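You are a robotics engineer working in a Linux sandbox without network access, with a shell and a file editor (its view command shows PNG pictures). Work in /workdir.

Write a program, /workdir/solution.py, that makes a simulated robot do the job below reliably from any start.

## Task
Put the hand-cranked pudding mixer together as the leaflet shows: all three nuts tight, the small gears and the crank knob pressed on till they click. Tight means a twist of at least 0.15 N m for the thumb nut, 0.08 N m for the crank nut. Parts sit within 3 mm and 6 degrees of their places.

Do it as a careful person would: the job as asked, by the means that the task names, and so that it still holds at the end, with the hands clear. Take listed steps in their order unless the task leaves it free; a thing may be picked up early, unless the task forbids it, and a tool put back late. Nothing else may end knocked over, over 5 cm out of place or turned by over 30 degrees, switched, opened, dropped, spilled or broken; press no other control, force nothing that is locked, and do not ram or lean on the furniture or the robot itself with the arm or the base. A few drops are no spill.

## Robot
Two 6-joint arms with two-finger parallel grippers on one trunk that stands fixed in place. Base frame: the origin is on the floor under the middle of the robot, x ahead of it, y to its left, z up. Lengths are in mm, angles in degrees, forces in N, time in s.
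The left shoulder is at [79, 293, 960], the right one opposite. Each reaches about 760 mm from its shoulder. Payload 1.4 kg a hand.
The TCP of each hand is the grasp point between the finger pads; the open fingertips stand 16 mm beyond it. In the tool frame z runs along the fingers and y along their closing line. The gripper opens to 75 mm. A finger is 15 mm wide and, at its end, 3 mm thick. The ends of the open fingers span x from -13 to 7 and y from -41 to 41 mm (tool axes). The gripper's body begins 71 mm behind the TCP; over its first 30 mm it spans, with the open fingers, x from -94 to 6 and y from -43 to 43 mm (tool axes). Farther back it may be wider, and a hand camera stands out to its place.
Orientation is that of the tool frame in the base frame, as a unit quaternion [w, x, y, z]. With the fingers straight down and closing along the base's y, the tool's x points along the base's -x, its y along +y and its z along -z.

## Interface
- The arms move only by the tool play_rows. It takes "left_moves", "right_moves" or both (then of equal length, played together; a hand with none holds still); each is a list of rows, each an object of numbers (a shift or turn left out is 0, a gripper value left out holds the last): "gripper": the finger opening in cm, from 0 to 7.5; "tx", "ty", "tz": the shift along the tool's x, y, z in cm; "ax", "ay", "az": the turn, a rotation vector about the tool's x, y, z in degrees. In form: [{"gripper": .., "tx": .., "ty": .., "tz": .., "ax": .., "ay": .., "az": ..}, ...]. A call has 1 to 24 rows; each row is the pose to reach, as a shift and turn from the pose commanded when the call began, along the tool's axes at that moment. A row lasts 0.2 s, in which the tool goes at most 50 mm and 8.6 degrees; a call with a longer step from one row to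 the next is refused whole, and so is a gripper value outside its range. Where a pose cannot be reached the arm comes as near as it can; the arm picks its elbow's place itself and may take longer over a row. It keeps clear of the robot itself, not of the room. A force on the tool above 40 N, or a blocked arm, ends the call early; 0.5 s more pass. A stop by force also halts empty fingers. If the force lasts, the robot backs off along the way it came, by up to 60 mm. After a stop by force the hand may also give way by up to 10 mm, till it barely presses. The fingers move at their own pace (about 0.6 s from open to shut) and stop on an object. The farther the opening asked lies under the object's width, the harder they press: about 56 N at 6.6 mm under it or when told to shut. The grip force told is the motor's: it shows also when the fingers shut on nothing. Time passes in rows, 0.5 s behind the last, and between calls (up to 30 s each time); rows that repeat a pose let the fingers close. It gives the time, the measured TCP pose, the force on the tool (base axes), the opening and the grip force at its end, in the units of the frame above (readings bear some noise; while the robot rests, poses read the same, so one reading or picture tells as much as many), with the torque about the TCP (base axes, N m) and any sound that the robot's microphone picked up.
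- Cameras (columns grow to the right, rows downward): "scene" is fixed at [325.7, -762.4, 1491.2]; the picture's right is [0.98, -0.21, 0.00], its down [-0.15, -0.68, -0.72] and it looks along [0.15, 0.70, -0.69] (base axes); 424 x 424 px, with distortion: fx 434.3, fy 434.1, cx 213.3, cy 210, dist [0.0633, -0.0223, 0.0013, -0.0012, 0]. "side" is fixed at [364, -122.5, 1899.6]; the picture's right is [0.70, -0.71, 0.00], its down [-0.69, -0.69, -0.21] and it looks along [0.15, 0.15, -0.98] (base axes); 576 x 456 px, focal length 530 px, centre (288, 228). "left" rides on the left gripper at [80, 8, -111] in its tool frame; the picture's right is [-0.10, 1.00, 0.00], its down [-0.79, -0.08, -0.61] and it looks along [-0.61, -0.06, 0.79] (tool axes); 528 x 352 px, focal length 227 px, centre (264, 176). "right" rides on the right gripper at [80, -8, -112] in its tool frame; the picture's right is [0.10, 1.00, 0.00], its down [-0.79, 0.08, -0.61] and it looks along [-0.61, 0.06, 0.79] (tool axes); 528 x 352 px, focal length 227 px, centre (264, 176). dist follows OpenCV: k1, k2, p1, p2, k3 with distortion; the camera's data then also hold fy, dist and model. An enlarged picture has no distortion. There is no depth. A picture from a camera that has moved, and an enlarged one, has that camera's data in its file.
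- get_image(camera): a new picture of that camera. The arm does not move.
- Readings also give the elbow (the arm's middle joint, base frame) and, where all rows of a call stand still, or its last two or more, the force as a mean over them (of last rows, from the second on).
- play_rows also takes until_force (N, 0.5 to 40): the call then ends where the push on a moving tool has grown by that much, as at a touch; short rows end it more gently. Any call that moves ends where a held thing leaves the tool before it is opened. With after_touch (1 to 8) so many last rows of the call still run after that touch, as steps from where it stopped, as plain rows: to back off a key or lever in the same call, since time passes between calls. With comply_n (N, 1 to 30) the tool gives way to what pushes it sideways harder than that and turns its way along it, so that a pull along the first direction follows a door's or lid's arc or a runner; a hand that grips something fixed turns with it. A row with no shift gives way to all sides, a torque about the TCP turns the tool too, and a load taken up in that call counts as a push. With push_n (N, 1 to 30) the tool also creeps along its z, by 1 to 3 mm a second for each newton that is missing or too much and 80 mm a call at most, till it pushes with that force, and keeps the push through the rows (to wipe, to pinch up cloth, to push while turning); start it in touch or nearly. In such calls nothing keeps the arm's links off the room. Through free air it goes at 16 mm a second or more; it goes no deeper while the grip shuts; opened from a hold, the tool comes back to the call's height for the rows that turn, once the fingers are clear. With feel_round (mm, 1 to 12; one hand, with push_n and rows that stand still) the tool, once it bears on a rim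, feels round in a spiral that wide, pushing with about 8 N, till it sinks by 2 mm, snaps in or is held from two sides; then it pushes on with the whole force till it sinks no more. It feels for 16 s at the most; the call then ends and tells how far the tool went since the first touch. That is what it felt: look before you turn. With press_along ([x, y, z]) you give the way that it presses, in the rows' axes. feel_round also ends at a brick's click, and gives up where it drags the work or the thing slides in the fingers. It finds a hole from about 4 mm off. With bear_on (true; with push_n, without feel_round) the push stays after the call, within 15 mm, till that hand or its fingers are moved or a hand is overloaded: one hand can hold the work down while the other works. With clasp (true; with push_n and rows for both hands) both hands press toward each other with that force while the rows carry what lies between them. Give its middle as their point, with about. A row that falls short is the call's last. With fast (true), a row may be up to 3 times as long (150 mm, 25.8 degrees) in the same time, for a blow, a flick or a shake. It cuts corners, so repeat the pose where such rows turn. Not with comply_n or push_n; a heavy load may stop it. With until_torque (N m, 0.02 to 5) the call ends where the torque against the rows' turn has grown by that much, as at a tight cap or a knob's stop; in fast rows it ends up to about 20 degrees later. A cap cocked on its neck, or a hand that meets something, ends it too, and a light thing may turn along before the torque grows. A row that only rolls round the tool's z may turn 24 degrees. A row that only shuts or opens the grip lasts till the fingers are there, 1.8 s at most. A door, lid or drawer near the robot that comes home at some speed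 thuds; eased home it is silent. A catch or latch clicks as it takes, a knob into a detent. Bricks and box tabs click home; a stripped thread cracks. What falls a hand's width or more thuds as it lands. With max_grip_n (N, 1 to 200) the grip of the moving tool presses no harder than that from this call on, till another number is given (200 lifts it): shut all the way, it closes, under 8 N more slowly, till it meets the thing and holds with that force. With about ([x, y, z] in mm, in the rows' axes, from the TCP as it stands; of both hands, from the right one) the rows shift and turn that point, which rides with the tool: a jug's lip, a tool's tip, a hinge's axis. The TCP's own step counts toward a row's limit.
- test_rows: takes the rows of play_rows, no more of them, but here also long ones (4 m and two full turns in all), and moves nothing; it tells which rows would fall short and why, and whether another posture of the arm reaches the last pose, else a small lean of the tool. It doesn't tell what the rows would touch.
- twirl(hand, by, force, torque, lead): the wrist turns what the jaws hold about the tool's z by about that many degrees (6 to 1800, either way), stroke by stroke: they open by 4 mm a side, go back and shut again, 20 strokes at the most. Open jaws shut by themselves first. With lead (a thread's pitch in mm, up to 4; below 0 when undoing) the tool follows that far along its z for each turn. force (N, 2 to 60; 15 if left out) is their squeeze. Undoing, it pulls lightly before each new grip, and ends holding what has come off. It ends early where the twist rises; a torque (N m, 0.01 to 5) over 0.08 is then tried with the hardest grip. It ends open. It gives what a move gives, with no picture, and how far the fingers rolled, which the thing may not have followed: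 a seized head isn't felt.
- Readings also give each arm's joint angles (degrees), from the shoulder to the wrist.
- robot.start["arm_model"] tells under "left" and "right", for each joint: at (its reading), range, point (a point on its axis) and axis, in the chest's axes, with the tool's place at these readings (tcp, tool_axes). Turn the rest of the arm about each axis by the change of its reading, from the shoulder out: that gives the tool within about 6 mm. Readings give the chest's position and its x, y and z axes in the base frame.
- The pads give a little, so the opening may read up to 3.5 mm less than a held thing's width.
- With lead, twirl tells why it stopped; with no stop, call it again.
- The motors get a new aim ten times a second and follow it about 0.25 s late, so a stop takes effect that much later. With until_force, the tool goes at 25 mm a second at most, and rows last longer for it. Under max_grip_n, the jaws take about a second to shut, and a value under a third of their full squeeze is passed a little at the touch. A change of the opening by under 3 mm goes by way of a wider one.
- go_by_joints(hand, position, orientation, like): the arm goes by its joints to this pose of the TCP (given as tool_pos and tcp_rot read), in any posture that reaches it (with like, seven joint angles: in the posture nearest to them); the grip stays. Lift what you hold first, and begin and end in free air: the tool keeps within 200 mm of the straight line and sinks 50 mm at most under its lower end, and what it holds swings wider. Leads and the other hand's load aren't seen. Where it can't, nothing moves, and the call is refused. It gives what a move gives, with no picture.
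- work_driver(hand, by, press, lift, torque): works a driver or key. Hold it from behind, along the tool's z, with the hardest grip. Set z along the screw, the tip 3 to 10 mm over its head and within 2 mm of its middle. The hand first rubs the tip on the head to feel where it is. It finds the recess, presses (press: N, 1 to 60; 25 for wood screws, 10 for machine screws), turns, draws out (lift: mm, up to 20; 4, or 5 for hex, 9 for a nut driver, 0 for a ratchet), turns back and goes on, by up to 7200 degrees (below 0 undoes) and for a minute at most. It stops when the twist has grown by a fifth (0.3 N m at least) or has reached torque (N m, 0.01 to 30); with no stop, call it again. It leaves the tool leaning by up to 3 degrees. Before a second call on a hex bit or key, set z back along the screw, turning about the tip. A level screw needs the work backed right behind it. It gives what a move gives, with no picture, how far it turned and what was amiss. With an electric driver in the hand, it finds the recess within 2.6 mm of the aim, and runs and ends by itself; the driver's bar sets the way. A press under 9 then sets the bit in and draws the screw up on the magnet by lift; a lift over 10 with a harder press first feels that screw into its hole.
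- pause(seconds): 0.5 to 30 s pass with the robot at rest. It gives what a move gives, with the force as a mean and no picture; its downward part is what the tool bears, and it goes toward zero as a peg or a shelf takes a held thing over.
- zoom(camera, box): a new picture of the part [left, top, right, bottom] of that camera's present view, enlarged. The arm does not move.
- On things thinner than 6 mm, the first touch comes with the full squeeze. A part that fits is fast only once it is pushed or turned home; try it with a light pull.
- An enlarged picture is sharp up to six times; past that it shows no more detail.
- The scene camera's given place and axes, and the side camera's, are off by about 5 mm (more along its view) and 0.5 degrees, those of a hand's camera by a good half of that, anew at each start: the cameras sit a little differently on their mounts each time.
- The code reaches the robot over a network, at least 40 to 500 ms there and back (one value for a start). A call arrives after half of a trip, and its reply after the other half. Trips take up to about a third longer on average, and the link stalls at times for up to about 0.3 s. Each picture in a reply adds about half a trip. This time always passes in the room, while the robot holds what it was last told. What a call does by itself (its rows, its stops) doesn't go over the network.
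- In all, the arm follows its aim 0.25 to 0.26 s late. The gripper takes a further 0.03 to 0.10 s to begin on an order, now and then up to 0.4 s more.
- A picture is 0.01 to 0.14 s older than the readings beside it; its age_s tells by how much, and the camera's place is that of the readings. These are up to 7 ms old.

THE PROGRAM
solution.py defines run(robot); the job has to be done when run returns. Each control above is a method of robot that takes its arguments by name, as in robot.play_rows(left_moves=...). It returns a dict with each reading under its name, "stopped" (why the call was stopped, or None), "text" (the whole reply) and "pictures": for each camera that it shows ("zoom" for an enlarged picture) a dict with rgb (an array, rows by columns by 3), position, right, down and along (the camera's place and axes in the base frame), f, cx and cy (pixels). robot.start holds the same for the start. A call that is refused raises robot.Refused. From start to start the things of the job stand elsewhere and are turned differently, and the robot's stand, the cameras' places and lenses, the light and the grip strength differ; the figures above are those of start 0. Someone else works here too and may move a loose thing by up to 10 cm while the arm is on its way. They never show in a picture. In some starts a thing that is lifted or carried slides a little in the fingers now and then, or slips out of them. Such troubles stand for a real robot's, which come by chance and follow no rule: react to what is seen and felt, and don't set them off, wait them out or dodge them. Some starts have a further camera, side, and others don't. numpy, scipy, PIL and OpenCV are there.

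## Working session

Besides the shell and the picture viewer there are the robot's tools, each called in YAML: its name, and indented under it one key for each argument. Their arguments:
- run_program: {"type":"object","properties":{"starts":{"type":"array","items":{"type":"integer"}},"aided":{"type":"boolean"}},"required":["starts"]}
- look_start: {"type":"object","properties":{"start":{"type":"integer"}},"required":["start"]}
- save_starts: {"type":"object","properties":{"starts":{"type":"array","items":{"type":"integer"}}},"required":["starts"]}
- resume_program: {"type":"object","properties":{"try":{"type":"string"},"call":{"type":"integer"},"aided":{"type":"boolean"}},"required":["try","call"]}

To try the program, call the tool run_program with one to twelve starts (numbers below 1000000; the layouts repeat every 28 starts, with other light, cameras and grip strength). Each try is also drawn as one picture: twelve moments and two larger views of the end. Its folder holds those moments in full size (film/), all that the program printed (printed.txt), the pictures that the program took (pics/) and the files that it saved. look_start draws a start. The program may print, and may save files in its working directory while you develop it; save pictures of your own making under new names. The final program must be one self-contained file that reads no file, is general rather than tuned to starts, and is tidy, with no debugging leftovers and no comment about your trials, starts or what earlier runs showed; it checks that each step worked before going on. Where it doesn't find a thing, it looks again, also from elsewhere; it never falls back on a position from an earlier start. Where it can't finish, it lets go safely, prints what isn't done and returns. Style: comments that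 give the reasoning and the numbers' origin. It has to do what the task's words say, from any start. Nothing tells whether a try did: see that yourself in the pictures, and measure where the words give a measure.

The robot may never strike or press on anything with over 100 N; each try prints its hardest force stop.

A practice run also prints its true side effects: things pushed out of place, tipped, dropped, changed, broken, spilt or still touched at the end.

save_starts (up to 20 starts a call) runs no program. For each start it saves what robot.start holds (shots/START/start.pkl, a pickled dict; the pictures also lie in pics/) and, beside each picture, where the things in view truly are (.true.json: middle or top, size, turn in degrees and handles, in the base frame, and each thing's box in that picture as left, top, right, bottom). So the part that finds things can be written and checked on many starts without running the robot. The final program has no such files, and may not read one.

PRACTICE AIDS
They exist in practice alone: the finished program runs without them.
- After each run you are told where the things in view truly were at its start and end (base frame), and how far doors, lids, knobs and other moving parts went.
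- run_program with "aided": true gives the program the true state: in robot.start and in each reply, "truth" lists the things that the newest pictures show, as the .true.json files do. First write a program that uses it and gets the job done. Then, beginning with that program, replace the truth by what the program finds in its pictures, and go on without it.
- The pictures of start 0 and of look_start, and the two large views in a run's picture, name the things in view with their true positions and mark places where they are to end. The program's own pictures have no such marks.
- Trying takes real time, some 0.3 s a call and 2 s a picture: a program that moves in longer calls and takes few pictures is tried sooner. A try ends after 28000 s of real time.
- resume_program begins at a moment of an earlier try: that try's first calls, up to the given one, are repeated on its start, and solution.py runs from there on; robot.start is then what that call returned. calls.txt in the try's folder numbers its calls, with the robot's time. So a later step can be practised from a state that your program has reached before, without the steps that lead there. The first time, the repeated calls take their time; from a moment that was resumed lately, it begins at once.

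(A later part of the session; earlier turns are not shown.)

```bash
cd /workdir; cat src/50_arm.py src/60_room.py src/90_run.py src/00_head.py
```

```text
# ======================================================================================
# An arm: where it truly is by its readings, its moves and its camera
# ======================================================================================

class Trouble(Exception):
    """A step did not go as it should."""


# A picture that shows nothing of use may also leave a fit with no solution.
MISHAPS = (Trouble, ValueError, np.linalg.LinAlgError, cv2.error)


def between(A, B, pace):
    """Even steps from pose A to pose B, each of at most `pace` mm and 7.4 degrees: the 24 rows of
    a call then stay under half a turn."""
    step = gap(B, A)
    count = max(1, math.ceil(max(norm(step[:3]) / pace, norm(step[3:]) / 7.4)))
    return [nudged(A, step * (k + 1) / count) for k in range(count)]


class Arm:
    """Poses are true ones in the table's frame, unless they are called `read` or `aim`."""

    # What the readings leave out: shift (mm) and tilt of the arm's base, the joints'
    # offsets, their sag per N m of gravity, a turn of the tool (degrees). The first row is the
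    # usual value on this type of arm, the second how much it varies.
    USUAL = np.array([0, 0, 0, 0, -0.8, 0, 0, 0, 0, 0, 0, 0, 0, 0.03, 0.02, 0.3, 0.85, 0, 0, 0, 0.0])
    VARIES = np.array([12, 6, 5, 0.3, 0.35, 0.01, 0.7, 0.7, 1, 3, 2.5, 3.5, 0.01, 0.02, 0.08, 0.12, 0.3, 0.01,
                       0.15, 0.1, 0.01])
    PLAY = np.array([0.11, 0.05, 0.04, 0.04, 0.06, 0.06])       # slack in the joints, degrees

    def __init__(self, robot, name):
        self.robot, self.name = robot, name
        model, chest = robot.start["arm_model"][name], np.round(robot.start["chest position"])
        self.linkage = Linkage(chest + [*model["point"][0][:2], model["point"][1][2]])
        self.side = 1 if name == "left" else -1
        self.errors = self.USUAL.copy()
        self.take(robot.start)
        self.aim, self.lag, self.tries, self.adrift = self.read, np.zeros(6), 0, False
        self.told_mounts = [inv(self.read) @ camera_pose(robot.start["pictures"][name])]
        self.mount = self.told_mount = self.told_mounts[0]      # the camera in the tool's frame
        self.camera = View(robot.start["pictures"][name])
        self.held = self.hold = self.grip = None        # the thing in the fingers, its pose there, the Grip
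        self.clicked = False

    def take(self, reply):
        w, x, y, z = reply[self.name + "_tcp_rot"]
        self.read = pose(reply[self.name + "_tool_pos"], Rotation.from_quat([x, y, z, w]).as_matrix())
        self.opening = reply[self.name + "_grip_width"]

    def ask(self, control, **arguments):
        try:
            return getattr(self.robot, control)(**arguments)
        except self.robot.Refused as refusal:
            raise Trouble(f"the robot refused {control}: {refusal}") from None

    def call(self, control, **arguments):
        reply = self.ask(control, **arguments)
        self.take(reply)
        self.clicked |= bool(re.search(r"heard.*(snap|click)", reply["text"]))
        return reply

    # ---- from readings to poses and back ----

    def base_error(self):
        return nudged(pose(self.linkage.base), self.errors[:6]) @ pose(-self.linkage.base)

    def model(self, q, point=None):
        """The true pose at the joint readings q. Given a point that rides with the tool, also
        how it shifts and turns with each of the errors."""
        weight = self.linkage.weight(q)
        T, points, axes = self.linkage.chain(q + self.errors[6:12] + self.errors[12:18] * weight)
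        B = self.base_error()
        T = B @ T @ pose(R=rot(self.errors[18:]))
        if point is None:
            return T
        points = np.r_[[B[:3] @ [*self.linkage.base, 1]] * 3, apply(B, points), [T[:3, 3]] * 3]
        axes = np.r_[np.eye(3), axes @ B[:3, :3].T, T[:3, :3].T]
        turns = np.c_[np.radians(np.cross(axes, point - points)), axes].T
        return T, np.c_[np.eye(6)[:, :3], turns[:, :9], turns[:, 3:9] * weight, turns[:, 9:]]

    def truly(self, read):
        return self.model(self.linkage.joints(read, nearest=True))

    @property
    def T(self):
        return self.truly(self.read)

    def joints_for(self, T, spare=2.0):
        """The joint readings at which the tool is truly at T; None if it can't get there."""
        q = self.linkage.joints(inv(self.base_error()) @ T @ pose(R=rot(-self.errors[18:])), spare < 0)
        if q is None:
            return None
        read = q - self.errors[6:12] - self.errors[12:18] * self.linkage.weight(q)
        return read if min(self.linkage.spare(q), self.linkage.spare(read)) > spare else None

    def reading_for(self, T):
        q = self.joints_for(T, spare=0.0)
        if q is None:
            raise Trouble(f"the {self.name} arm can't reach {T[:3, 3].round()}")
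        return self.linkage.chain(q)[0]

    # ---- moves ----

    def play(self, aims, opening=None, after=0, **options):
        """Play poses (as read) as rows, with that opening `after` so many of them. Returns why the
        robot stopped early, if it did."""
        for first in range(0, len(aims), 24):
            rows = []
            for aim in aims[first:first + 24]:
                step = inv(self.aim) @ aim
                numbers = np.r_[step[:3, 3] / 10, rot_vector(step)].round(4).tolist()
                rows.append(dict(zip(("tx", "ty", "tz", "ax", "ay", "az"), numbers)))
                if opening is not None and first + len(rows) > after:
                    rows[-1]["gripper"] = float(opening) / 10
            reply = self.call("play_rows", **{self.name + "_moves": rows}, **options)
            stopped = reply["stopped"]
            if "as far as the arm can" in reply["text"] or norm(gap(aim, self.read)[:3]) > 45:
                stopped = stopped or "a row fell short"
            # After a stop, or when the robot has steered by itself, only the reading tells the aim.
            self.aim = aim
            if stopped or "push_n" in options:
                self.aim, self.lag, self.tries, self.adrift = self.read, np.zeros(6), 0, True
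            if stopped:
                return stopped
        return None

    def settle(self):
        """In free air the tool rests on its aim, which a load at the last stop may have hidden."""
        if self.adrift:
            self.aim, self.lag, self.tries, self.adrift = self.read, np.zeros(6), 0, False

    def line(self, aim, pace=30.0):
        """Rows from the present aim straight to another, `pace` mm or 7.4 degrees at a time."""
        return between(self.aim, aim, pace)

    def follow(self, legs, opening=None, paces=(25, 44, 25)):
        """Go along lists of joint readings, waiting a row after each so as not to cut the corner.
        The fingers move only once the first leg has taken them clear."""
        self.settle()
        aims, self.lag, self.tries, ends = [self.aim], np.zeros(6), 0, []
        for leg, pace in zip(legs, paces):
            poses = [self.linkage.chain(q)[0] for q in leg]
            if len(between(poses[0], poses[-1], 1.0)) > 1 or leg is legs[-1]:
                for T, after in zip(poses, poses[1:] + [None]):
                    if after is None or len(between(aims[-1], after, pace)) > 1:
                        aims += between(aims[-1], T, pace)
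                aims.append(aims[-1])
            ends.append(len(aims) - 1)
        stopped = self.play(aims[1:], opening, ends[0])
        if stopped:
            raise Trouble(f"the {self.name} arm was stopped on its way: {stopped}")

    def aim_for(self, T):
        return nudged(self.reading_for(T), -self.lag)

    def move(self, T, pace=30.0, opening=None, **options):
        return self.play(self.line(self.aim_for(T), pace), opening, **options)

    def approach(self, T, times=1, away=np.zeros(3)):
        """Come down on pose T from just above and aside.

        Friction and play leave the tool a few millimetres off its aim, but always by the same
        `lag`, give or take half a millimetre, when it comes the same way. So each try improves
        the mean of that lag, and the move may go on straight down without a swerve."""
        self.settle()
        aside = unit(np.cross(UP, T[:3, 3] - self.linkage.base))
        aside = away + (aside if aside @ away >= 0 else -aside)
        for _ in range(times):
            aim = self.aim_for(T)
            via = shifted(aim, 5 * UP + 2.5 * aside)
            stopped = self.play(self.line(via, 12) + [via, shifted(aim, 2.5 * UP), aim])
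            if stopped:
                raise Trouble(f"the {self.name} arm was stopped: {stopped}")
            self.tries += 1
            self.lag = self.lag + (gap(self.read, aim) - self.lag) / min(self.tries, 4)

    def rest(self, seconds=0.5):
        self.call("pause", seconds=seconds)

    # ---- the camera ----

    def cover(self):
        """What rides with the camera and hides its view."""
        back = inv(self.mount)
        hand = [(finger_shape(self.opening, edges=False), back)]
        return hand + ([(self.held.shape, back @ self.hold)] if self.held else [])

    def close_up(self, points, margin):
        """A view enlarged round the points, with `margin` mm to spare."""
        self.camera.T = self.T @ self.mount
        return self.picture(self.camera.frame(points, margin))

    def overview(self):
        """The upper half of the picture, which the fingers leave free, at twice the size."""
        width, height = (self.camera.size // 2).tolist()
        view, beside = (self.picture([left, 0, left + width, height]) for left in (0, width))
        view.rgb, view.size = np.hstack([view.rgb, beside.rgb]), view.size * [2, 1]
        return view

    def picture(self, box=None):
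        if box is None:
            picture = self.ask("get_image", camera=self.name)["pictures"][self.name]
        else:
            picture = self.ask("zoom", camera=self.name, box=box)["pictures"]["zoom"]
        # The arm creeps after a move, and the picture's own data tell where to.
        self.told_camera = camera_pose(picture)
        self.read = self.told_camera @ inv(self.told_mount)
        return View(picture, self.T @ self.mount, self.cover())

    def compare_mount(self):
        """Straight after a picture at rest: learn where the readings put the camera on the tool."""
        self.rest()
        self.told_mounts.append(inv(self.read) @ self.told_camera)
        steps = [gap(T, self.told_mounts[0]) for T in self.told_mounts]
        self.told_mount = nudged(self.told_mounts[0], np.median(steps, 0))

    def find_mount(self, views):
        """The camera sits some millimetres off its told place; the open fingers show by how much."""
        views = [view.moved(self.told_mount) for view in views]
        fingers, spread = finger_shape(self.opening), [3, 3, 3.5, 0.25, 0.25, 0.25]
        fits = [fit(views, fingers, pose([x, y, 0]), spread, reach=3, anchor=np.eye(4))
                for x in (-4, 0, 4) for y in (-4, 0, 4)]
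        self.mount = inv(max(fits, key=lambda found: found.score).T) @ self.told_mount


def calibrate(arms, sightings, T):
    """Fit the arms' errors, and the pose T of one upright thing, to sightings of that thing.

    A sighting is (arm, joint readings, the thing's pose in the camera's frame, its covariance
    there). Returns the thing's pose."""
    size = len(Arm.USUAL)
    weights = np.ones(len(sightings))
    for _ in range(6):
        H = np.diag(np.r_[np.tile(Arm.VARIES ** -2, len(arms)), 1e-4, 1e-4, 1e-4])
        b = H @ np.r_[np.concatenate([Arm.USUAL - arm.errors for arm in arms]), 0, 0, 0]
        misfits = []
        for (arm, q, seen, covariance), weight in zip(sightings, weights):
            tool, rates = arm.model(q, T[:3, 3])
            camera = tool @ arm.mount
            turn, slack = np.kron(np.eye(2), camera[:3, :3]), rates[:, 6:12] * Arm.PLAY
            info = np.linalg.inv(turn @ covariance @ turn.T + slack @ slack.T)
            J = np.zeros((6, len(b)))
            J[:, arms.index(arm) * size:][:, :size] = rates
            J[:, -3:] = -np.eye(6)[:, [0, 1, 5]]
            miss = gap(T, camera @ seen)
            H += weight * J.T @ info @ J
            b += weight * J.T @ info @ miss
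            misfits.append(math.sqrt(miss @ info @ miss / 6))
        step = np.linalg.solve(H, b)
        for k, arm in enumerate(arms):
            arm.errors = arm.errors + step[k * size:][:size]
        T = nudged(T, np.r_[step[-3:-1], 0, 0, 0, step[-1]])
        if norm(step) < 3:      # once it has closed in, let outliers count less
            weights = 1 / (1 + (np.array(misfits) / 2.5) ** 2)
    return T


# ======================================================================================
# Keeping clear: a height map of the table, and ways and viewpoints over it
# ======================================================================================

MARGIN = 14     # a moving hand keeps this far from things: it sags and cuts corners by up to 10 mm


class Relief:
    """Heights of the things on the table, over a `level` that holds wherever nothing is known."""

    CELL, CORNER, CELLS = 2.0, np.array([0, -1000]), np.array([500, 1000])

    def __init__(self, things=(), level=TABLE, decks=()):
        self.heights = {0: np.full(self.CELLS, level, np.float32)}
        solids = [apply(thing.T, corners) for thing in things for corners in thing.shape.hulls] + list(decks)
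        for corners in sorted(solids, key=lambda corners: corners[:, 2].max()):
            outline = cv2.convexHull(self.cells(corners)[:, ::-1].astype(np.int32))
            cv2.fillConvexPoly(self.heights[0], outline, max(level, float(corners[:, 2].max())))

    def cells(self, points):
        return np.clip(np.round((points[..., :2] - self.CORNER) / self.CELL), 0, self.CELLS - 1).astype(int)

    def under(self, points, beside=0):
        """The greatest height within `beside` mm of each point."""
        if beside not in self.heights:
            width = 2 * round(beside / self.CELL) + 1
            disc = cv2.getStructuringElement(cv2.MORPH_ELLIPSE, (width, width))
            self.heights[beside] = cv2.dilate(self.heights[0], disc)
        cells = self.cells(points)
        return self.heights[beside][cells[..., 0], cells[..., 1]]

    def room(self, points, beside):
        """The least height of the points over what lies within `beside` mm of them."""
        return float((points[..., 2] - self.under(points, beside)).min())


def in_own_way(arm, points):
    """Whether a hand there comes too near the robot's stand, its trunk or the arm's own foot.

    The numbers bound the poses that test_rows turns down."""
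    x, y, z = points.T
    foot = np.hypot(x - arm.linkage.base[0], y - arm.linkage.base[1]) < 95
    return bool((((z < 875) & (x < 205)) | foot | ((y * arm.side < 150) & (x < 130))).any())


def body_of(arm, opening=None):
    """Points on the hand and what it holds, in the tool's frame."""
    points = hand_points(round(arm.opening if opening is None else opening), arm.side)
    return np.r_[points, apply(arm.hold, arm.held.kind.points)] if arm.held else points


def swing(a, b):
    """Joint readings from a to b, all joints moving evenly."""
    return list(np.linspace(a, b, math.ceil(np.abs(b - a).max() / 1.2) + 2))


def climb(arm, T, body, relief):
    """Joint readings along a way up from pose T, and the heights there. Straight up is always
    clear; where the arm's reach ends, the hand draws in or leans as far as there is room."""
    inward = unit((arm.linkage.base - T[:3, 3]) * [1, 1, 0])
    steps = [np.r_[rise * UP + way * shift * inward, way * lean * np.cross(UP, inward)]
             for rise, shift, lean in ((5, 2, 0), (5, 0, 1), (3, 4, 0), (3, 0, 2), (1, 5, 0), (1, 0, 2))
             for way in (1, -1)]
    path, heights = [arm.joints_for(T, spare=-90)], [T[2, 3]]
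    while heights[-1] < TABLE + 400 and len(path) < 120:
        options = []
        for cost, step in enumerate([np.r_[6 * UP, 0, 0, 0]] + steps):
            if options and min(options)[0] <= cost:
                break
            q, points = arm.joints_for(nudged(T, step), spare=0.0), apply(nudged(T, step), body)
            if q is not None and (not cost or relief.room(points, 6) > 4 and not in_own_way(arm, points)):
                options.append((cost + 3 * max(6 - arm.linkage.spare(q), 0), cost, q, step))
        if not options:
            break
        _, _, q, step = min(options)
        T = nudged(T, step)
        path.append(q)
        heights.append(T[2, 3])
    return path, heights


def way_to(arm, T, relief, least, opening=None):
    """Three legs of joint readings that lead to pose T: up, across and down. The hand crosses as low
    as the margin allows, but above the height `least`."""
    arm.reading_for(T)
    body = body_of(arm, max(arm.opening, opening or 0))
    ends = [climb(arm, end, body, relief) for end in (arm.T, T)]

    def is_clear(path):
        # On a short way the arm has no time to stray.
        margin = MARGIN if np.abs(path[0] - path[-1]).max() > 3 else 4
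        for k, q in enumerate(path[::3] + path[-1:]):
            points = apply(arm.model(q), body)
            if relief.room(points, margin) < margin or points[:, 2].min() < least or k and in_own_way(arm, points):
                return False
        return True

    # Where the even swing is not clear, a stop halfway helps: with the elbow opened, or anywhere.
    detours = [np.zeros(6), np.array([0, 12, -25, 8, 0, 0]), *np.random.default_rng(0).normal(0, 16, (60, 6))]
    low, high = sorted([arm.T[2, 3], T[2, 3]])
    for detour in detours:
        for height in [0, *np.arange(low + 25, high, 30)] + [high + more for more in (0, 20, 45, 80, 120, 180, 250)]:
            up, down = (path[:np.searchsorted(heights, height) + 1] for path, heights in ends)
            halfway = (up[-1] + down[-1]) / 2 + detour
            across = swing(up[-1], halfway) + swing(halfway, down[-1])
            if arm.linkage.spare(halfway) > 0 and is_clear([up[-1], down[-1]]) and is_clear(across):
                return up, across, down[::-1]
    raise Trouble(f"the {arm.name} arm has no clear way to {T[:3, 3].round()}")


def viewpoints(arm, point, distances, relief, furthest):
    """Clear poses, as (pose, joints, turn, tilt), whose camera sees the point past the fingertips.

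    No part of the hand goes beyond x = `furthest`, behind which the leaflet stands."""
    out = point - arm.linkage.base
    body, found = body_of(arm), []
    for distance in distances:
        # The fingers hide the lower half of the picture; this ray is the middle of the upper half.
        seen = arm.mount[:3, 3] + distance * np.array([-0.34, 0, 0.94])
        for turn in (0, -25, 25, -50, 50, -75, 75, -100, 100):
            for tilt in (0, -15, 15, 30, 45):
                R = facing(math.degrees(math.atan2(out[1], out[0])) + turn, tilt)
                T = pose(point - R @ seen, R)
                q = arm.joints_for(T, spare=6.0)
                # Nearer than 220 mm to the trunk, or far across it, the other arm would be in the way.
                if q is not None and T[0, 3] > 220 and -75 < q[0] * arm.side < 80:
                    points = apply(T, body)
                    clear = relief.room(points, MARGIN) > MARGIN and points[:, 0].max() < furthest
                    if clear and not in_own_way(arm, points):
                        found.append((T, q, turn, tilt))
    return found


def run(robot):
    robot = debug_tap(robot)
    fitter, left = Fitter(robot), list(STEPS)
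    try:
        fitter.learn_arms()
        while left:
            fitter.persist(left[0])
            left.pop(0)
        print("The mixer is put together.")
    except MISHAPS as trouble:
        print(f"Giving up: {trouble}. Not done: " + ", ".join(step.kind.name for step in left) + ".")
    for job in [fitter.free_hand] * bool(left) + [functools.partial(fitter.park, arm) for arm in fitter.arms]:
        try:
            job()
        except MISHAPS as trouble:
            print(f"A hand is not quite clear: {trouble}.")
    debug_end(fitter, left)
"""Put the hand-cranked pudding mixer together.

The arms are soft and their readings are some millimetres and degrees off, while a pin takes a part
from about 1 mm off. So all the work is done by sight: the parts' edges are fitted to the pictures of
the hand cameras, and a held part and its seat are measured in the same picture.

1. Each arm looks at the bowl from six postures, which gives its own errors (Lookout.learn_arms).
2. The hand cameras go over the table and find all the things (Lookout.find_missing).
3. The bowl is slid to where upright fingers can turn its nuts (Handler.bring_bowl).
4. The leaflet's steps (STEPS) are done in their order. Each part is fetched, put on its pin, pressed
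   home and looked at; a nut is then wound tight (Fitter.mount, Fitter.wind).

Whatever does not look or feel right raises Trouble. The hand is then freed, the mixer and any lost
part are looked for anew, a fallen part is stood up, and the step goes on from there (Fitter.persist).
"""
```

```bash
cd /workdir; cat src/68_detect.py; sed -n 1,250p src/30_view.py; cat dev/dry3.py dev/sum3.sh
```

```text
# ======================================================================================
# Where in some views a kind of thing may stand
# ======================================================================================

@functools.lru_cache(None)
def usual_outline(kind, azimuth, slant):
    """The edges, about the kind's middle, that show from a camera's usual distance in that direction.

    Their weights are dealt into columns by the way they run in the picture: a mere line then
    agrees with one column only."""
    R = rot([0, 0, azimuth]) @ rot([0, slant, 0])
    eye = kind.middle + 330 * R @ UP
    points, tangents, weights = kind.shape.edges(eye)
    shown = np.flatnonzero(~kind.shape.hides(eye, points))
    ways = np.round(np.arctan2(tangents @ R[:, 1], tangents @ R[:, 0]) / (math.pi / 4)) % 4
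    columns = [shown[ways[shown] == way] for way in range(4)]
    columns = [some for some in columns if weights[some].sum() > 0.09 * weights[shown].sum()]
    rows = [some[np.linspace(0, len(some) - 1, 64 // len(columns)).astype(int)] for some in columns]
    dealt = np.kron(np.eye(len(rows)), np.ones((len(rows[0]), 1)))
    rows = np.concatenate(rows)
    edges = points[rows] - kind.middle, tangents[rows], dealt * weights[rows, None]
    return [part.astype(np.float32) for part in edges]


def standing_out(view, middles, kind):
    """How much (0 to 1) a squat part there would differ in colour from all round it, the same way."""
    scales = view.f / view.local(middles)[:, 2]
    pixels, rays = view.pixels(middles)[:, None], scales[:, None, None] * ring(1, 12)
    inner, outer = (sample(view.blurred(2.5), pixels + radius * rays) + 12
                    for radius in (0.55 * kind.extent, math.hypot(kind.extent, kind.height / 2) + 5))
    steps = np.log(inner / outer)
    steps -= 0.6 * brightness(steps)[..., None]     # shadows alter the brightness, and hardly the hue
    alike = np.sort(np.einsum("ijk,ik->ij", steps, unit(np.einsum("ijk->ik", steps))), 1)[:, 2].clip(0)
    return alike / (alike + 0.25)


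class Chart:
    """How well a kind's outline agrees with some views, at upright poses all over an area (x0, x1, y0, y1)."""

    def __init__(self, kind, area, floors):
        self.kind, self.step = kind, 10.0 if kind is TRAY else float(np.clip(kind.extent / 8, 2.5, 6.5))
        turns = math.ceil(math.radians(kind.period) * kind.extent / self.step / 1.5) if kind.period > 60 else 1
        self.yaws = np.arange(turns) * kind.period / turns
        grid = np.meshgrid(np.arange(*area[:2], self.step), np.arange(*area[2:], self.step), [0.0], indexing="ij")
        self.places = np.stack(grid, -1).reshape(-1, 3)
        self.places[:, 2] = floors.under(self.places)
        self.total = np.zeros((turns, *grid[0].shape[:2]), np.float32)
        self.count = np.zeros(len(self.places))

    def add(self, view):
        """Take in a view in which the known things are blotted out."""
        kind, middles = self.kind, self.places + self.kind.height / 2 * UP
        sights = unit(view.eye - middles)
        near = np.flatnonzero((sights[:, 2] > 0.47) & (sights @ view.T[:3, 2] < -0.5))
        free = np.zeros(len(near))
        for aside in at_height(ring(0.6 * kind.extent, 5), 0):
            u, v = view.pixels(middles[near] + aside).T
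            inside = (u >= 0) & (u < view.size[0]) & (v >= 0) & (v < view.size[1])
            free[inside] += view.free[v[inside].astype(int), u[inside].astype(int)] / 5
        shown = near[free > (0.5 if kind.extent < 60 else 0.3)]
        # Places that are seen from nearly the same direction share one outline.
        azimuths = np.round(np.degrees(np.arctan2(sights[shown, 1], sights[shown, 0])) / 20).astype(int) % 18
        groups = azimuths + 18 * np.round(np.degrees(np.arccos(sights[shown, 2])) / 12).astype(int)
        scores = np.zeros((len(self.yaws), len(middles)), np.float32)
        for group in np.unique(groups).tolist():
            members = shown[groups == group]
            poses = np.tile(np.eye(4), (len(members), 1, 1))
            poses[:, :3, 3] = self.places[members]
            for k, yaw in enumerate(self.yaws):
                poses[:, :3, :3] = rot([0, 0, yaw])
                edges = usual_outline(kind, round(group - yaw / 20) % 18 * 20, group // 18 * 12)
                columns = np.maximum(view.agreement(edges, poses, 0.6 * self.step), 0.02)
                scores[k, members] = np.exp(np.log(columns).mean(1))
        if kind.period <= 60 and len(shown):
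            scores[0, shown] += 0.5 * standing_out(view, middles[shown], kind)
        # The views disagree by some millimetres, so each may have its best place a little aside.
        square = np.ones((2 * round(3.5 / self.step) + 1,) * 2, np.uint8)
        for total, layer in zip(self.total, scores.reshape(self.total.shape)):
            total += cv2.dilate(layer, square)
        self.count += cv2.dilate(scores[0].reshape(self.total.shape[1:]), square).ravel() > 0

    def guesses(self, count):
        """Things at the best poses. A tray is nearly square, and the ends of a part on its side are much
        alike, so these are also tried the other way round."""
        total = self.total.reshape(len(self.yaws), -1)
        poses = np.tile(np.eye(4), (len(self.places), 1, 1))
        poses[:, :3, 3] = self.places
        poses[:, :3, :3] = np.array([rot([0, 0, yaw]) for yaw in self.yaws])[total.argmax(0)]
        best = peaks(poses, total.max(0) / (self.count + 0.7), count, max(12.0, 0.15 * self.kind.extent))
        spins = (0, 90) if self.kind is TRAY else (0, 180) if 0 < self.kind.lean < 135 else (0,)
        return [(score, Thing(self.kind, turned @ pose(-self.kind.middle)))
                for T, score in best for turned in spun([T], spins)]


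def propped(thing, relief):
    """The same thing where it would come to rest on what is under it: on the plane that is lowest at its middle."""
    middle, points = apply(thing.T, thing.kind.middle), apply(thing.T, thing.kind.points)
    rows = np.c_[(points - middle)[:, :2], np.ones(len(points))]
    bounds = [(-0.4, 0.4), (-0.4, 0.4), (None, None)]
    *slope, rise = linprog([0, 0, 1], -rows, points[:, 2] - relief.under(points), bounds=bounds).x
    step = np.r_[rise * UP, np.degrees(np.arctan([slope[1], -slope[0], 0]))]
    return Thing(thing.kind, nudged(thing.T @ pose(thing.kind.middle), step) @ pose(-thing.kind.middle))


def weakest_side(views, thing):
    """How well the views bear out that one of a large thing's four sides which they bear out least.
    Straight edges are all about, and two or three of them may well happen to fit."""
    sums, half = np.zeros((2, 4)), np.abs(thing.kind.rim - thing.kind.middle).max(0)[:2]
    for view in views:
        points, tangents, weights = view.outline(thing.shape, thing.T)
        x, y = ((points - thing.kind.middle)[:, :2] / half).T
        dealt = np.c_[x > 0.7, x < -0.7, y > 0.7, y < -0.7] * weights[:, None]
        if len(points) >= 8:
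            scores = view.agreement((points, tangents, dealt), thing.T[None], 2.5, 2000)
            sums += dealt.sum(0) * np.r_[scores, np.ones((1, 4))]
    return float(((sums[0] + 0.5) / (sums[1] + 5)).min())


def table_bounds(views, things):
    """The box (low corner, high corner) that is known to be table. The robot stands square to it.

    Its edges at the front and the sides are the first strong lines beyond all that stands on it."""
    middles = np.array([apply(thing.T, thing.kind.middle) for thing in things])
    bounds = np.array([middles.min(0), middles.max(0)])[:, :2]
    known, steps = [(thing.shape, thing.T) for thing in things], np.arange(4, 400, 2.0)
    for side, axis in ((0, 0), (0, 1), (1, 1)):
        out, along = np.eye(3)[axis] * (2 * side - 1), np.eye(3)[1 - axis]
        points = np.linspace(*bounds[:, 1 - axis], 120)[:, None] * along + bounds[side, axis] * abs(out) + TABLE * UP
        poses = np.array([pose(step * out) for step in steps])
        line = points, np.tile(along, (120, 1)), np.ones(120)
        scores = sum(view.without(known).agreement(line, poses, 2) for view in views)
        debug("EDGE", side, axis, round(scores.max(), 2), bounds[side, axis] + out[axis] * steps[np.argmax(scores > 0.8 * scores.max())], np.sort(scores[np.abs(steps - steps[scores.argmax()]) > 15])[-1].round(2))
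        if scores.max() > 0.5:
            bounds[side, axis] += out[axis] * steps[np.argmax(scores > 0.8 * scores.max())]
    return bounds


def overlap(a, b):
    """Whether two things can't both be there. Anything may stand on a tray."""
    if (a.kind is TRAY) != (b.kind is TRAY) or norm((a.T - b.T)[:2, 3]) > 400:
        return False
    outlines = [apply(thing.T, thing.kind.rim)[:, :2].astype(np.float32) for thing in (a, b)]
    outlines = [cv2.convexHull(outline) for outline in outlines]
    return cv2.intersectConvexConvex(*outlines)[0] > 0.25 * min(map(cv2.contourArea, outlines))


# ======================================================================================
# Pictures, and fitting shapes to their edges
# ======================================================================================

def sample(image, pixels):
    grid = np.asarray(pixels, np.float32).reshape(len(pixels), -1, 2)
    values = cv2.remap(image, grid, None, cv2.INTER_LINEAR, borderMode=cv2.BORDER_REPLICATE)
    return values.reshape(np.shape(pixels)[:-1] + image.shape[2:])


def brightness(colours):
    return (colours[..., 0] + colours[..., 1] + colours[..., 2]) / 3


class View:
    """A picture with the pose T of its camera (x right, y down, z along the view)."""

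    def __init__(self, picture, T=None, cover=()):
        self.rgb = np.asarray(picture["rgb"])
        self.size = np.array(self.rgb.shape[1::-1])
        self.f = float(picture["f"])
        self.centre = np.array([picture["cx"], picture["cy"]]) - 0.5     # pixel middles
        if picture.get("dist") is not None:
            lens = np.array([[self.f, 0, self.centre[0]], [0, self.f, self.centre[1]], [0, 0, 1]])
            self.rgb = cv2.undistort(self.rgb, lens, np.array(picture["dist"], float))
        self.told = camera_pose(picture)
        self.T = self.told if T is None else T
        self.cover = list(cover)        # (shape, pose in the camera's frame): the own hand
        self.free = None                # if given: 1 for the pixels that no known thing explains

    @property
    def eye(self):
        return self.T[:3, 3]

    def moved(self, T):
        """The same picture, taken as from another pose, with nothing known to hide it."""
        view = copy.copy(self)
        view.T, view.cover = T, []
        return view

    def without(self, things, decks=()):
        """The same view, with the hand and the (shape, pose) things blotted out of its grain. The
        decks stay as they are, since parts may lie on them."""
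        view = copy.copy(self)
        view.free = np.ones(self.rgb.shape[:2], np.uint8)
        things = [(shape, self.T @ T) for shape, T in self.cover] + list(things)
        patches = [(apply(T, corners), 0) for shape, T in things for corners in shape.hulls]
        patches += [(deck, 1) for deck in decks]
        for corners, free in sorted(patches, key=lambda patch: patch[0][:, 2].max() + patch[1]):
            if self.local(corners)[:, 2].min() > 20:
                outline = cv2.convexHull(self.pixels(corners).round().astype(np.int32))
                cv2.fillConvexPoly(view.free, outline, free)
                cv2.polylines(view.free, [outline], True, 0, 9)     # allows for 3 mm of error
        return view

    def frame(self, points, margin):
        """A box to enlarge that holds the points; six times is the most that gains detail."""
        pixels = self.pixels(points)
        low, high = pixels.min(0), pixels.max(0)
        share = ((high - low + 2 * margin * self.scale(np.mean(points, 0))) / self.size).max()
        size = np.round(self.size * np.clip(share, 1 / 6, 1))
        corner = np.clip(np.round((low + high - size) / 2), 0, self.size - size)
        return np.r_[corner, corner + size].astype(int).tolist()

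    def local(self, points):
        return (points - self.eye) @ self.T[:3, :3]

    def pixels(self, points):
        local = self.local(np.asarray(points, float))
        return self.f * local[..., :2] / np.maximum(local[..., 2:], 1.0) + self.centre

    def scale(self, point):
        """Pixels to the mm at that point."""
        return self.f / max(self.local(np.asarray(point, float))[2], 40.0)

    def frames(self, points):
        """Which points are in the picture, by 3 pixels or more."""
        u, v = self.pixels(points).T
        return (u > 3) & (u < self.size[0] - 4) & (v > 3) & (v < self.size[1] - 4) & (self.local(points)[:, 2] > 20)

    def shows(self, points, things=()):
        """Which points are in the picture and not behind the hand or the (shape, pose) things."""
        shown = self.frames(points)
        blockers = [(shape, self.T @ T, 1.2) for shape, T in self.cover]
        for shape, T, grow in blockers + [(shape, T, 0.0) for shape, T in things]:
            back = inv(T)
            shown[shown] = ~shape.hides(apply(back, self.eye), apply(back, points[shown]), grow)
        return shown

    # Only the latest results are kept: for all the views of a search they would fill half a gigabyte.
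    @functools.lru_cache(8)
    def blurred(self, sigma):
        return cv2.GaussianBlur(self.rgb.astype(np.float32), (0, 0), sigma)

    @functools.lru_cache(8)
    def grain(self, sigma=0):
        """Edge strength times (cos, sin) of twice the edge's angle, spread by `sigma` pixels.

        Clutter averages out to nothing in such a map, while an outline adds up."""
        if sigma:
            return cv2.GaussianBlur(self.grain(), (0, 0), sigma) * math.hypot(1, sigma / 1.4)
        image = self.blurred(0.8)
        gx, gy = (cv2.Sobel(image, cv2.CV_32F, *d, scale=0.25) for d in ((1, 0), (0, 1)))
        level = (brightness(image) + 25) ** 2 / 3
        parts = np.dstack([brightness(gx * gx - gy * gy) / level, 2 * brightness(gx * gy) / level])
        return parts * ((1 if self.free is None else self.free) / (lengths(parts) + 0.15 ** 2))[..., None]

    def agreement(self, edges, poses, blur, most=160):
        """For each pose: how well the picture's grain follows the edges (own frame), within `blur` mm.
        With several columns of weights, there is a score for each."""
        if len(edges[0]) < 8 or not len(poses):
            return np.zeros(len(poses))
        if len(edges[0]) > most:
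            edges = [part[np.linspace(0, len(part) - 1, most).astype(int)] for part in edges]
        points, tangents, weights = (np.asarray(part, np.float32) for part in edges)
        local = (inv(self.T)[:3] @ poses).astype(np.float32).transpose(1, 0, 2)
        sigma = min(max(blur * self.f / max(float(local[2, :, 3].mean()), 40), 1), 24)
        image = self.grain(round(1.4 ** round(math.log(sigma, 1.4))))       # a few widths serve for all
        scores = []
        for first in range(0, len(poses), 200):     # in batches that fit the processor's cache
            turns, shifts = local[:, first:first + 200, :3], local[:, first:first + 200, 3:]
            (x, y, z), (dx, dy, dz) = turns @ points.T + shifts, turns @ tangents.T
            z = np.maximum(z, 20)
            x, y = x / z, y / z
            dx, dy = dx - x * dz, dy - y * dz
            u, v = self.f * x + float(self.centre[0]), self.f * y + float(self.centre[1])
            grain = cv2.remap(image, u, v, cv2.INTER_LINEAR)
            xx, yy = dx * dx, dy * dy
            match = (grain[..., 0] * (yy - xx) - grain[..., 1] * 2 * dx * dy) / (xx + yy + 1e-9)
            scores.append(np.minimum(match, 1) @ weights)
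        return np.concatenate(scores) / (weights.sum(0) + 1e-9)

    def outline(self, shape, T, things=()):
        """The shape's visible edge samples (own frame): points, tangents, weights."""
        points, tangents, weights = shape.edges(apply(inv(T), self.eye))
        shown = self.shows(apply(T, points), [(shape, T), *things])
        return points[shown], tangents[shown], weights[shown]

    def across(self, points, tangents):
        """Pixels of edge points, and unit vectors across the edge there."""
        pixels = self.pixels(points)
        along = unit(self.pixels(points + 0.1 * tangents) - pixels)
        return pixels, np.stack([-along[..., 1], along[..., 0]], -1)

    def steps_near(self, pixels, normals, reach, keep=4):
        """The strongest colour steps within `reach` pixels across each edge sample.

        Returns their offsets in pixels and their strengths (0 to 1). Strength is contrast
        relative to the brightness there, so that shade and sunlight count alike."""
        stride = max(1, round(reach / 14))
        offsets = np.arange(-math.ceil(reach / stride) - 2, math.ceil(reach / stride) + 3) * stride
        line = pixels[:, None] + offsets[:, None] * normals[:, None]
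        along = np.stack([normals[:, 1], -normals[:, 0]], 1)[:, None] * 1.5 * stride
        image = self.blurred(0.7 * stride)
        before, middle, after = (sample(image, line + k * along) for k in (-1, 0, 1))
        profile = (before + middle + after) / 3
        slope = lengths(profile[:, 2:] - profile[:, :-2])
        askew = lengths(after - before)[:, 1:-1] / 1.5
        contrast = np.maximum(slope - askew, 0) / (brightness(profile[:, 1:-1]) + 25)
        left, peak, right = slope[:, :-2], slope[:, 1:-1], slope[:, 2:]
        strength = contrast[:, 1:-1] ** 2 / (contrast[:, 1:-1] ** 2 + 0.12 ** 2)
        strength *= (peak >= left) & (peak > right)
        place = offsets[2:-2] + stride * (right - left) / (2 * np.maximum(2 * peak - left - right, 1e-3))
        best = np.argsort(-strength, 1)[:, :keep]
        return np.take_along_axis(place, best, 1), np.take_along_axis(strength, best, 1)


def camera_pose(picture):
    axes = np.c_[picture["right"], picture["down"], picture["along"]]
    return pose(picture["position"], Rotation.from_matrix(axes).as_matrix())


class Fit:
    """A fitted pose T, the share `score` of its visible edges that the pictures bear out, that share among the
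    edges of the `weakest` direction, their length `seen` in mm, and the information matrix `info` of T."""

    def __init__(self, T, score=0.0, weakest=0.0, seen=0.0, info=None):
        self.T, self.score, self.weakest, self.seen = T, score, weakest, seen
        self.info = np.zeros((6, 6)) if info is None else info


def edge_terms(view, shape, T, things, reach):
    """For the visible samples: how each moves across its edge per step of T (pixels), the
    picture's steps near it, their strengths, the sample's weight and normal, and pixels to the mm."""
    points, tangents, weights = view.outline(shape, T, things)
    if len(points) < 4:
        return None
    points = apply(T, points)
    pixels, normals = view.across(points, tangents @ T[:3, :3].T)
    local = view.local(points)
    scale = view.f / local[:, 2]
    sway = np.c_[normals, -(normals * local[:, :2]).sum(1) / local[:, 2]] * scale[:, None]
    sway = sway @ view.T[:3, :3].T
    rows = np.c_[sway, np.radians(np.cross(points - T[:3, 3], sway))]
    offsets, strengths = view.steps_near(pixels, normals, max(3.0, reach * np.median(scale)))
    return rows, offsets, strengths, weights, normals, scale


def fit(views, shape, T, spread, things=(), reach=2.0, anchor=None):
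    """Draw the shape from pose T onto the edges in the views.

    `spread` holds six standard deviations round `anchor` (T if left out); `reach` is how far
    in mm the edges may lie from where T puts them."""
    prior = np.diag(np.asarray(spread, float) ** -2)
    anchor = T if anchor is None else anchor
    reaches = [reach]
    while reaches[-1] > 0.7:
        reaches.append(reaches[-1] / 2.2)
    for reach in reaches + reaches[-1:]:
        terms = [t for t in (edge_terms(v, shape, T, things, reach) for v in views) if t]
        if not terms:
            return Fit(T)
        rows, offsets, strengths, weights, normals, scale = map(np.concatenate, zip(*terms))
        step, pull = np.zeros(6), gap(anchor, T)
        for width in (0.6, 0.5, 0.4, 0.3, 0.3, 0.3):
            # Each sample is shared among its steps by their nearness; 0.15 stands for "none".
            sigma = np.maximum(width * reach * scale, 0.7)
            miss = offsets - (rows @ step)[:, None]
            like = strengths * np.exp(-0.5 * (miss / sigma[:, None]) ** 2)
            share = like / (like.sum(1, keepdims=True) + 0.15) * (weights / sigma ** 2)[:, None]
            info = rows.T @ (rows * share.sum(1)[:, None])
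            step = np.linalg.solve(info + prior, rows.T @ (share * offsets).sum(1) + prior @ pull)
        T = nudged(T, step)
    miss = (offsets - (rows @ step)[:, None]) / np.maximum(0.3 * scale, 0.9)[:, None]
    borne = (strengths * np.exp(-0.5 * miss ** 2)).max(1)
    dealt = weights[:, None] * (normals @ ring(1, 16).T) ** 8
    return Fit(T, float(borne @ weights / weights.sum()), float((borne @ dealt / (dealt.sum(0) + 1e-9)).min()),
               weights.sum() * shape.pitch, info)


def poses_at(xs, ys, zs, yaws):
    """Upright poses on a grid."""
    x, y, z, yaw = (part.ravel() for part in np.meshgrid(xs, ys, zs, np.radians(yaws)))
    poses = np.tile(np.eye(4), (len(x), 1, 1))
    poses[:, :3, 3] = np.c_[x, y, z]
    poses[:, 0, 0], poses[:, 1, 0] = np.cos(yaw), np.sin(yaw)
    poses[:, 1, 1], poses[:, 0, 1] = np.cos(yaw), -np.sin(yaw)
    return poses


def peaks(poses, scores, count, apart):
    """The best poses that lie at least `apart` mm from each other, with their scores."""
    found, scores = [], scores.copy()
    while len(found) < count and len(scores) and scores.max() > 0:
        best = scores.argmax()
        found.append((poses[best], scores[best]))
        scores[lengths(poses[:, :3, 3] - poses[best, :3, 3]) < apart] = 0
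    return found


"""dry3.py first last n [kind]: drop parts at random and see whether the planning gets them up again"""
_n=__name__; __name__='x'
exec(open('/workdir/dev/dry.py').read())
__name__=_n
def debug(*a):
    if a and a[0] in('FETCH','ASIDE','WORKPLACE','WIND','TROUBLE','STAND','SHOVE'): LOG.append(' '.join(map(str,a)))
def rest(L,part,T):
    """where a part let go at T comes to rest"""
    lean=lean_of(T); leans=(0,)+FALLS[part][3] if part in FALLS else (0,)
    lean=0 if lean<55 else min(leans[1:],key=lambda l:abs(l-lean))
    th=as_it_lies(part,T); m=apply(T,[0,0,part.height/2])
    k=part if not lean else min((s for s in stances(part) if s.lean==lean),key=lambda s:norm(s.stance[2,:3]-T[2,:3]))
    R=T[:3,:3]@k.stance[:3,:3].T; p=np.array([*m[:2],0]); p[2]=L.relief().under(p)
    return Thing(k,upright(p,yaw_of(pose(R=R)))@pose(-k.middle))
def examine(s,part,point,turns=()):
    th=s._last; s.things.append(rest(s,part,th.T@th.kind.stance)); return True
_lose=Dry.lose
def lose(s,th): s._last=th; _lose(s,th)
Dry.examine=examine; Dry.lose=lose
def save(L): return [(t,t.kind,t.shape,t.T.copy(),t.tight) for t in L.things],list(L.mounted),L.workplace,[(a.aim,a.read,a.opening) for a in L.arms],L.busy,list(L.tried)
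def back(L,s):
    L.things=[t[0] for t in s[0]]
    for t,k,sh,T,ti in s[0]: t.kind,t.shape,t.T,t.tight,t.moved=k,sh,T.copy(),ti,False
    L.mounted,L.workplace,L.busy,L.tried=list(s[1]),s[2],s[4],list(s[5]); L.hemmed_in=[];L.staying=[];L.reserved=[];L.lost=set();L.failed=[];L.must_search=False
    for a,(aim,read,o) in zip(L.arms,s[3]): a.aim,a.read,a.opening,a.held=aim,read,o,None
def fall(L,th,rng):
    part=th.kind; L.things.remove(th); rel=L.relief(); a=th.T[:3,3]; b=L.bowl.T[:3,3]
    for _ in range(2000):
        ks=stances(part); k=ks[rng.integers(1,len(ks))] if len(ks)>1 and (part is BEATER or rng.random()<.6) else part
        p=a+(b-a)*rng.uniform(0,.7)+rng.normal(0,35,3); p[2]=TABLE
        t=Thing(k,upright(p,rng.uniform(0,360))@pose(-k.middle)); pts=apply(t.T,k.points)
        if L.on_table(p)>15 and (rel.under(pts)-pts[:,2]).max()<13 and norm((p-b)[:2])>78+k.extent*.6:
            t=propped(t,rel); t.T=t.T if lean_of(t.T)>2.5 else levelled(t.T)
            L.things.append(t); return t
def attempt(L,job):
    for k in range(6):
        try:
            if k:
                L.free_hand(); L.find_mixer()
                if L.workplace is not None and not L.at_workplace(): L.workplace=None
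            job(); return k
        except Trouble as e: LOG.append('TROUBLE '+str(e)+' in '+'/'.join(f.name for f in traceback.extract_tb(e.__traceback__)[2:]))
    return -1
if __name__=='__main__':
  for n in range(int(sys.argv[1]),int(sys.argv[2])+1):
    L=layout(n); L.bring_bowl()
    for si,step in enumerate(STEPS):
        s=save(L)
        for j in range(int(sys.argv[3]) if len(sys.argv)<5 or step.kind.name.startswith(sys.argv[4]) else 0):
            rng=np.random.default_rng([n,si,j]); LOG.clear(); t0=time.time()
            c=[t for t in L.loose() if t.kind is step.kind]; t=fall(L,c[rng.integers(len(c))],rng)
            if t:
                desc=f'{t.kind.name} lean {t.kind.lean} prop {round(lean_of(t.T))} at {apply(t.T,t.kind.middle).round()} yaw {round(yaw_of(t.T))}'
                r=attempt(L,lambda:L.do(step))
                print(n,si,j,'FAIL' if r<0 else 'ok',r,desc,'moves',sum(l.startswith(('ASIDE','STAND','SHOVE')) for l in LOG),round(time.time()-t0),'s',flush=True)
                if r<0 or os.environ.get('V'):
                    for l in LOG[:8]: print('     ',l)
            back(L,s)
        if len(sys.argv)>4 and step.kind.name.startswith(sys.argv[4]): break
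        if attempt(L,lambda:L.do(step))<0: print(n,si,'BASE FAIL',LOG[-1]); break
cat /tmp/d0.txt /tmp/d1.txt | grep -E "^[0-9]+ [0-9]+ [0-9]+ " | sed -E 's/^[0-9]+ [0-9]+ [0-9]+ (\w+) \S+ (.*) lean ([0-9]+).*/\2 \3 \1/' | sort | uniq -c
cat /tmp/d0.txt /tmp/d1.txt | grep -A${1:-2} -E "FAIL|Error" | grep -v "^--" | cut -c1-170
```

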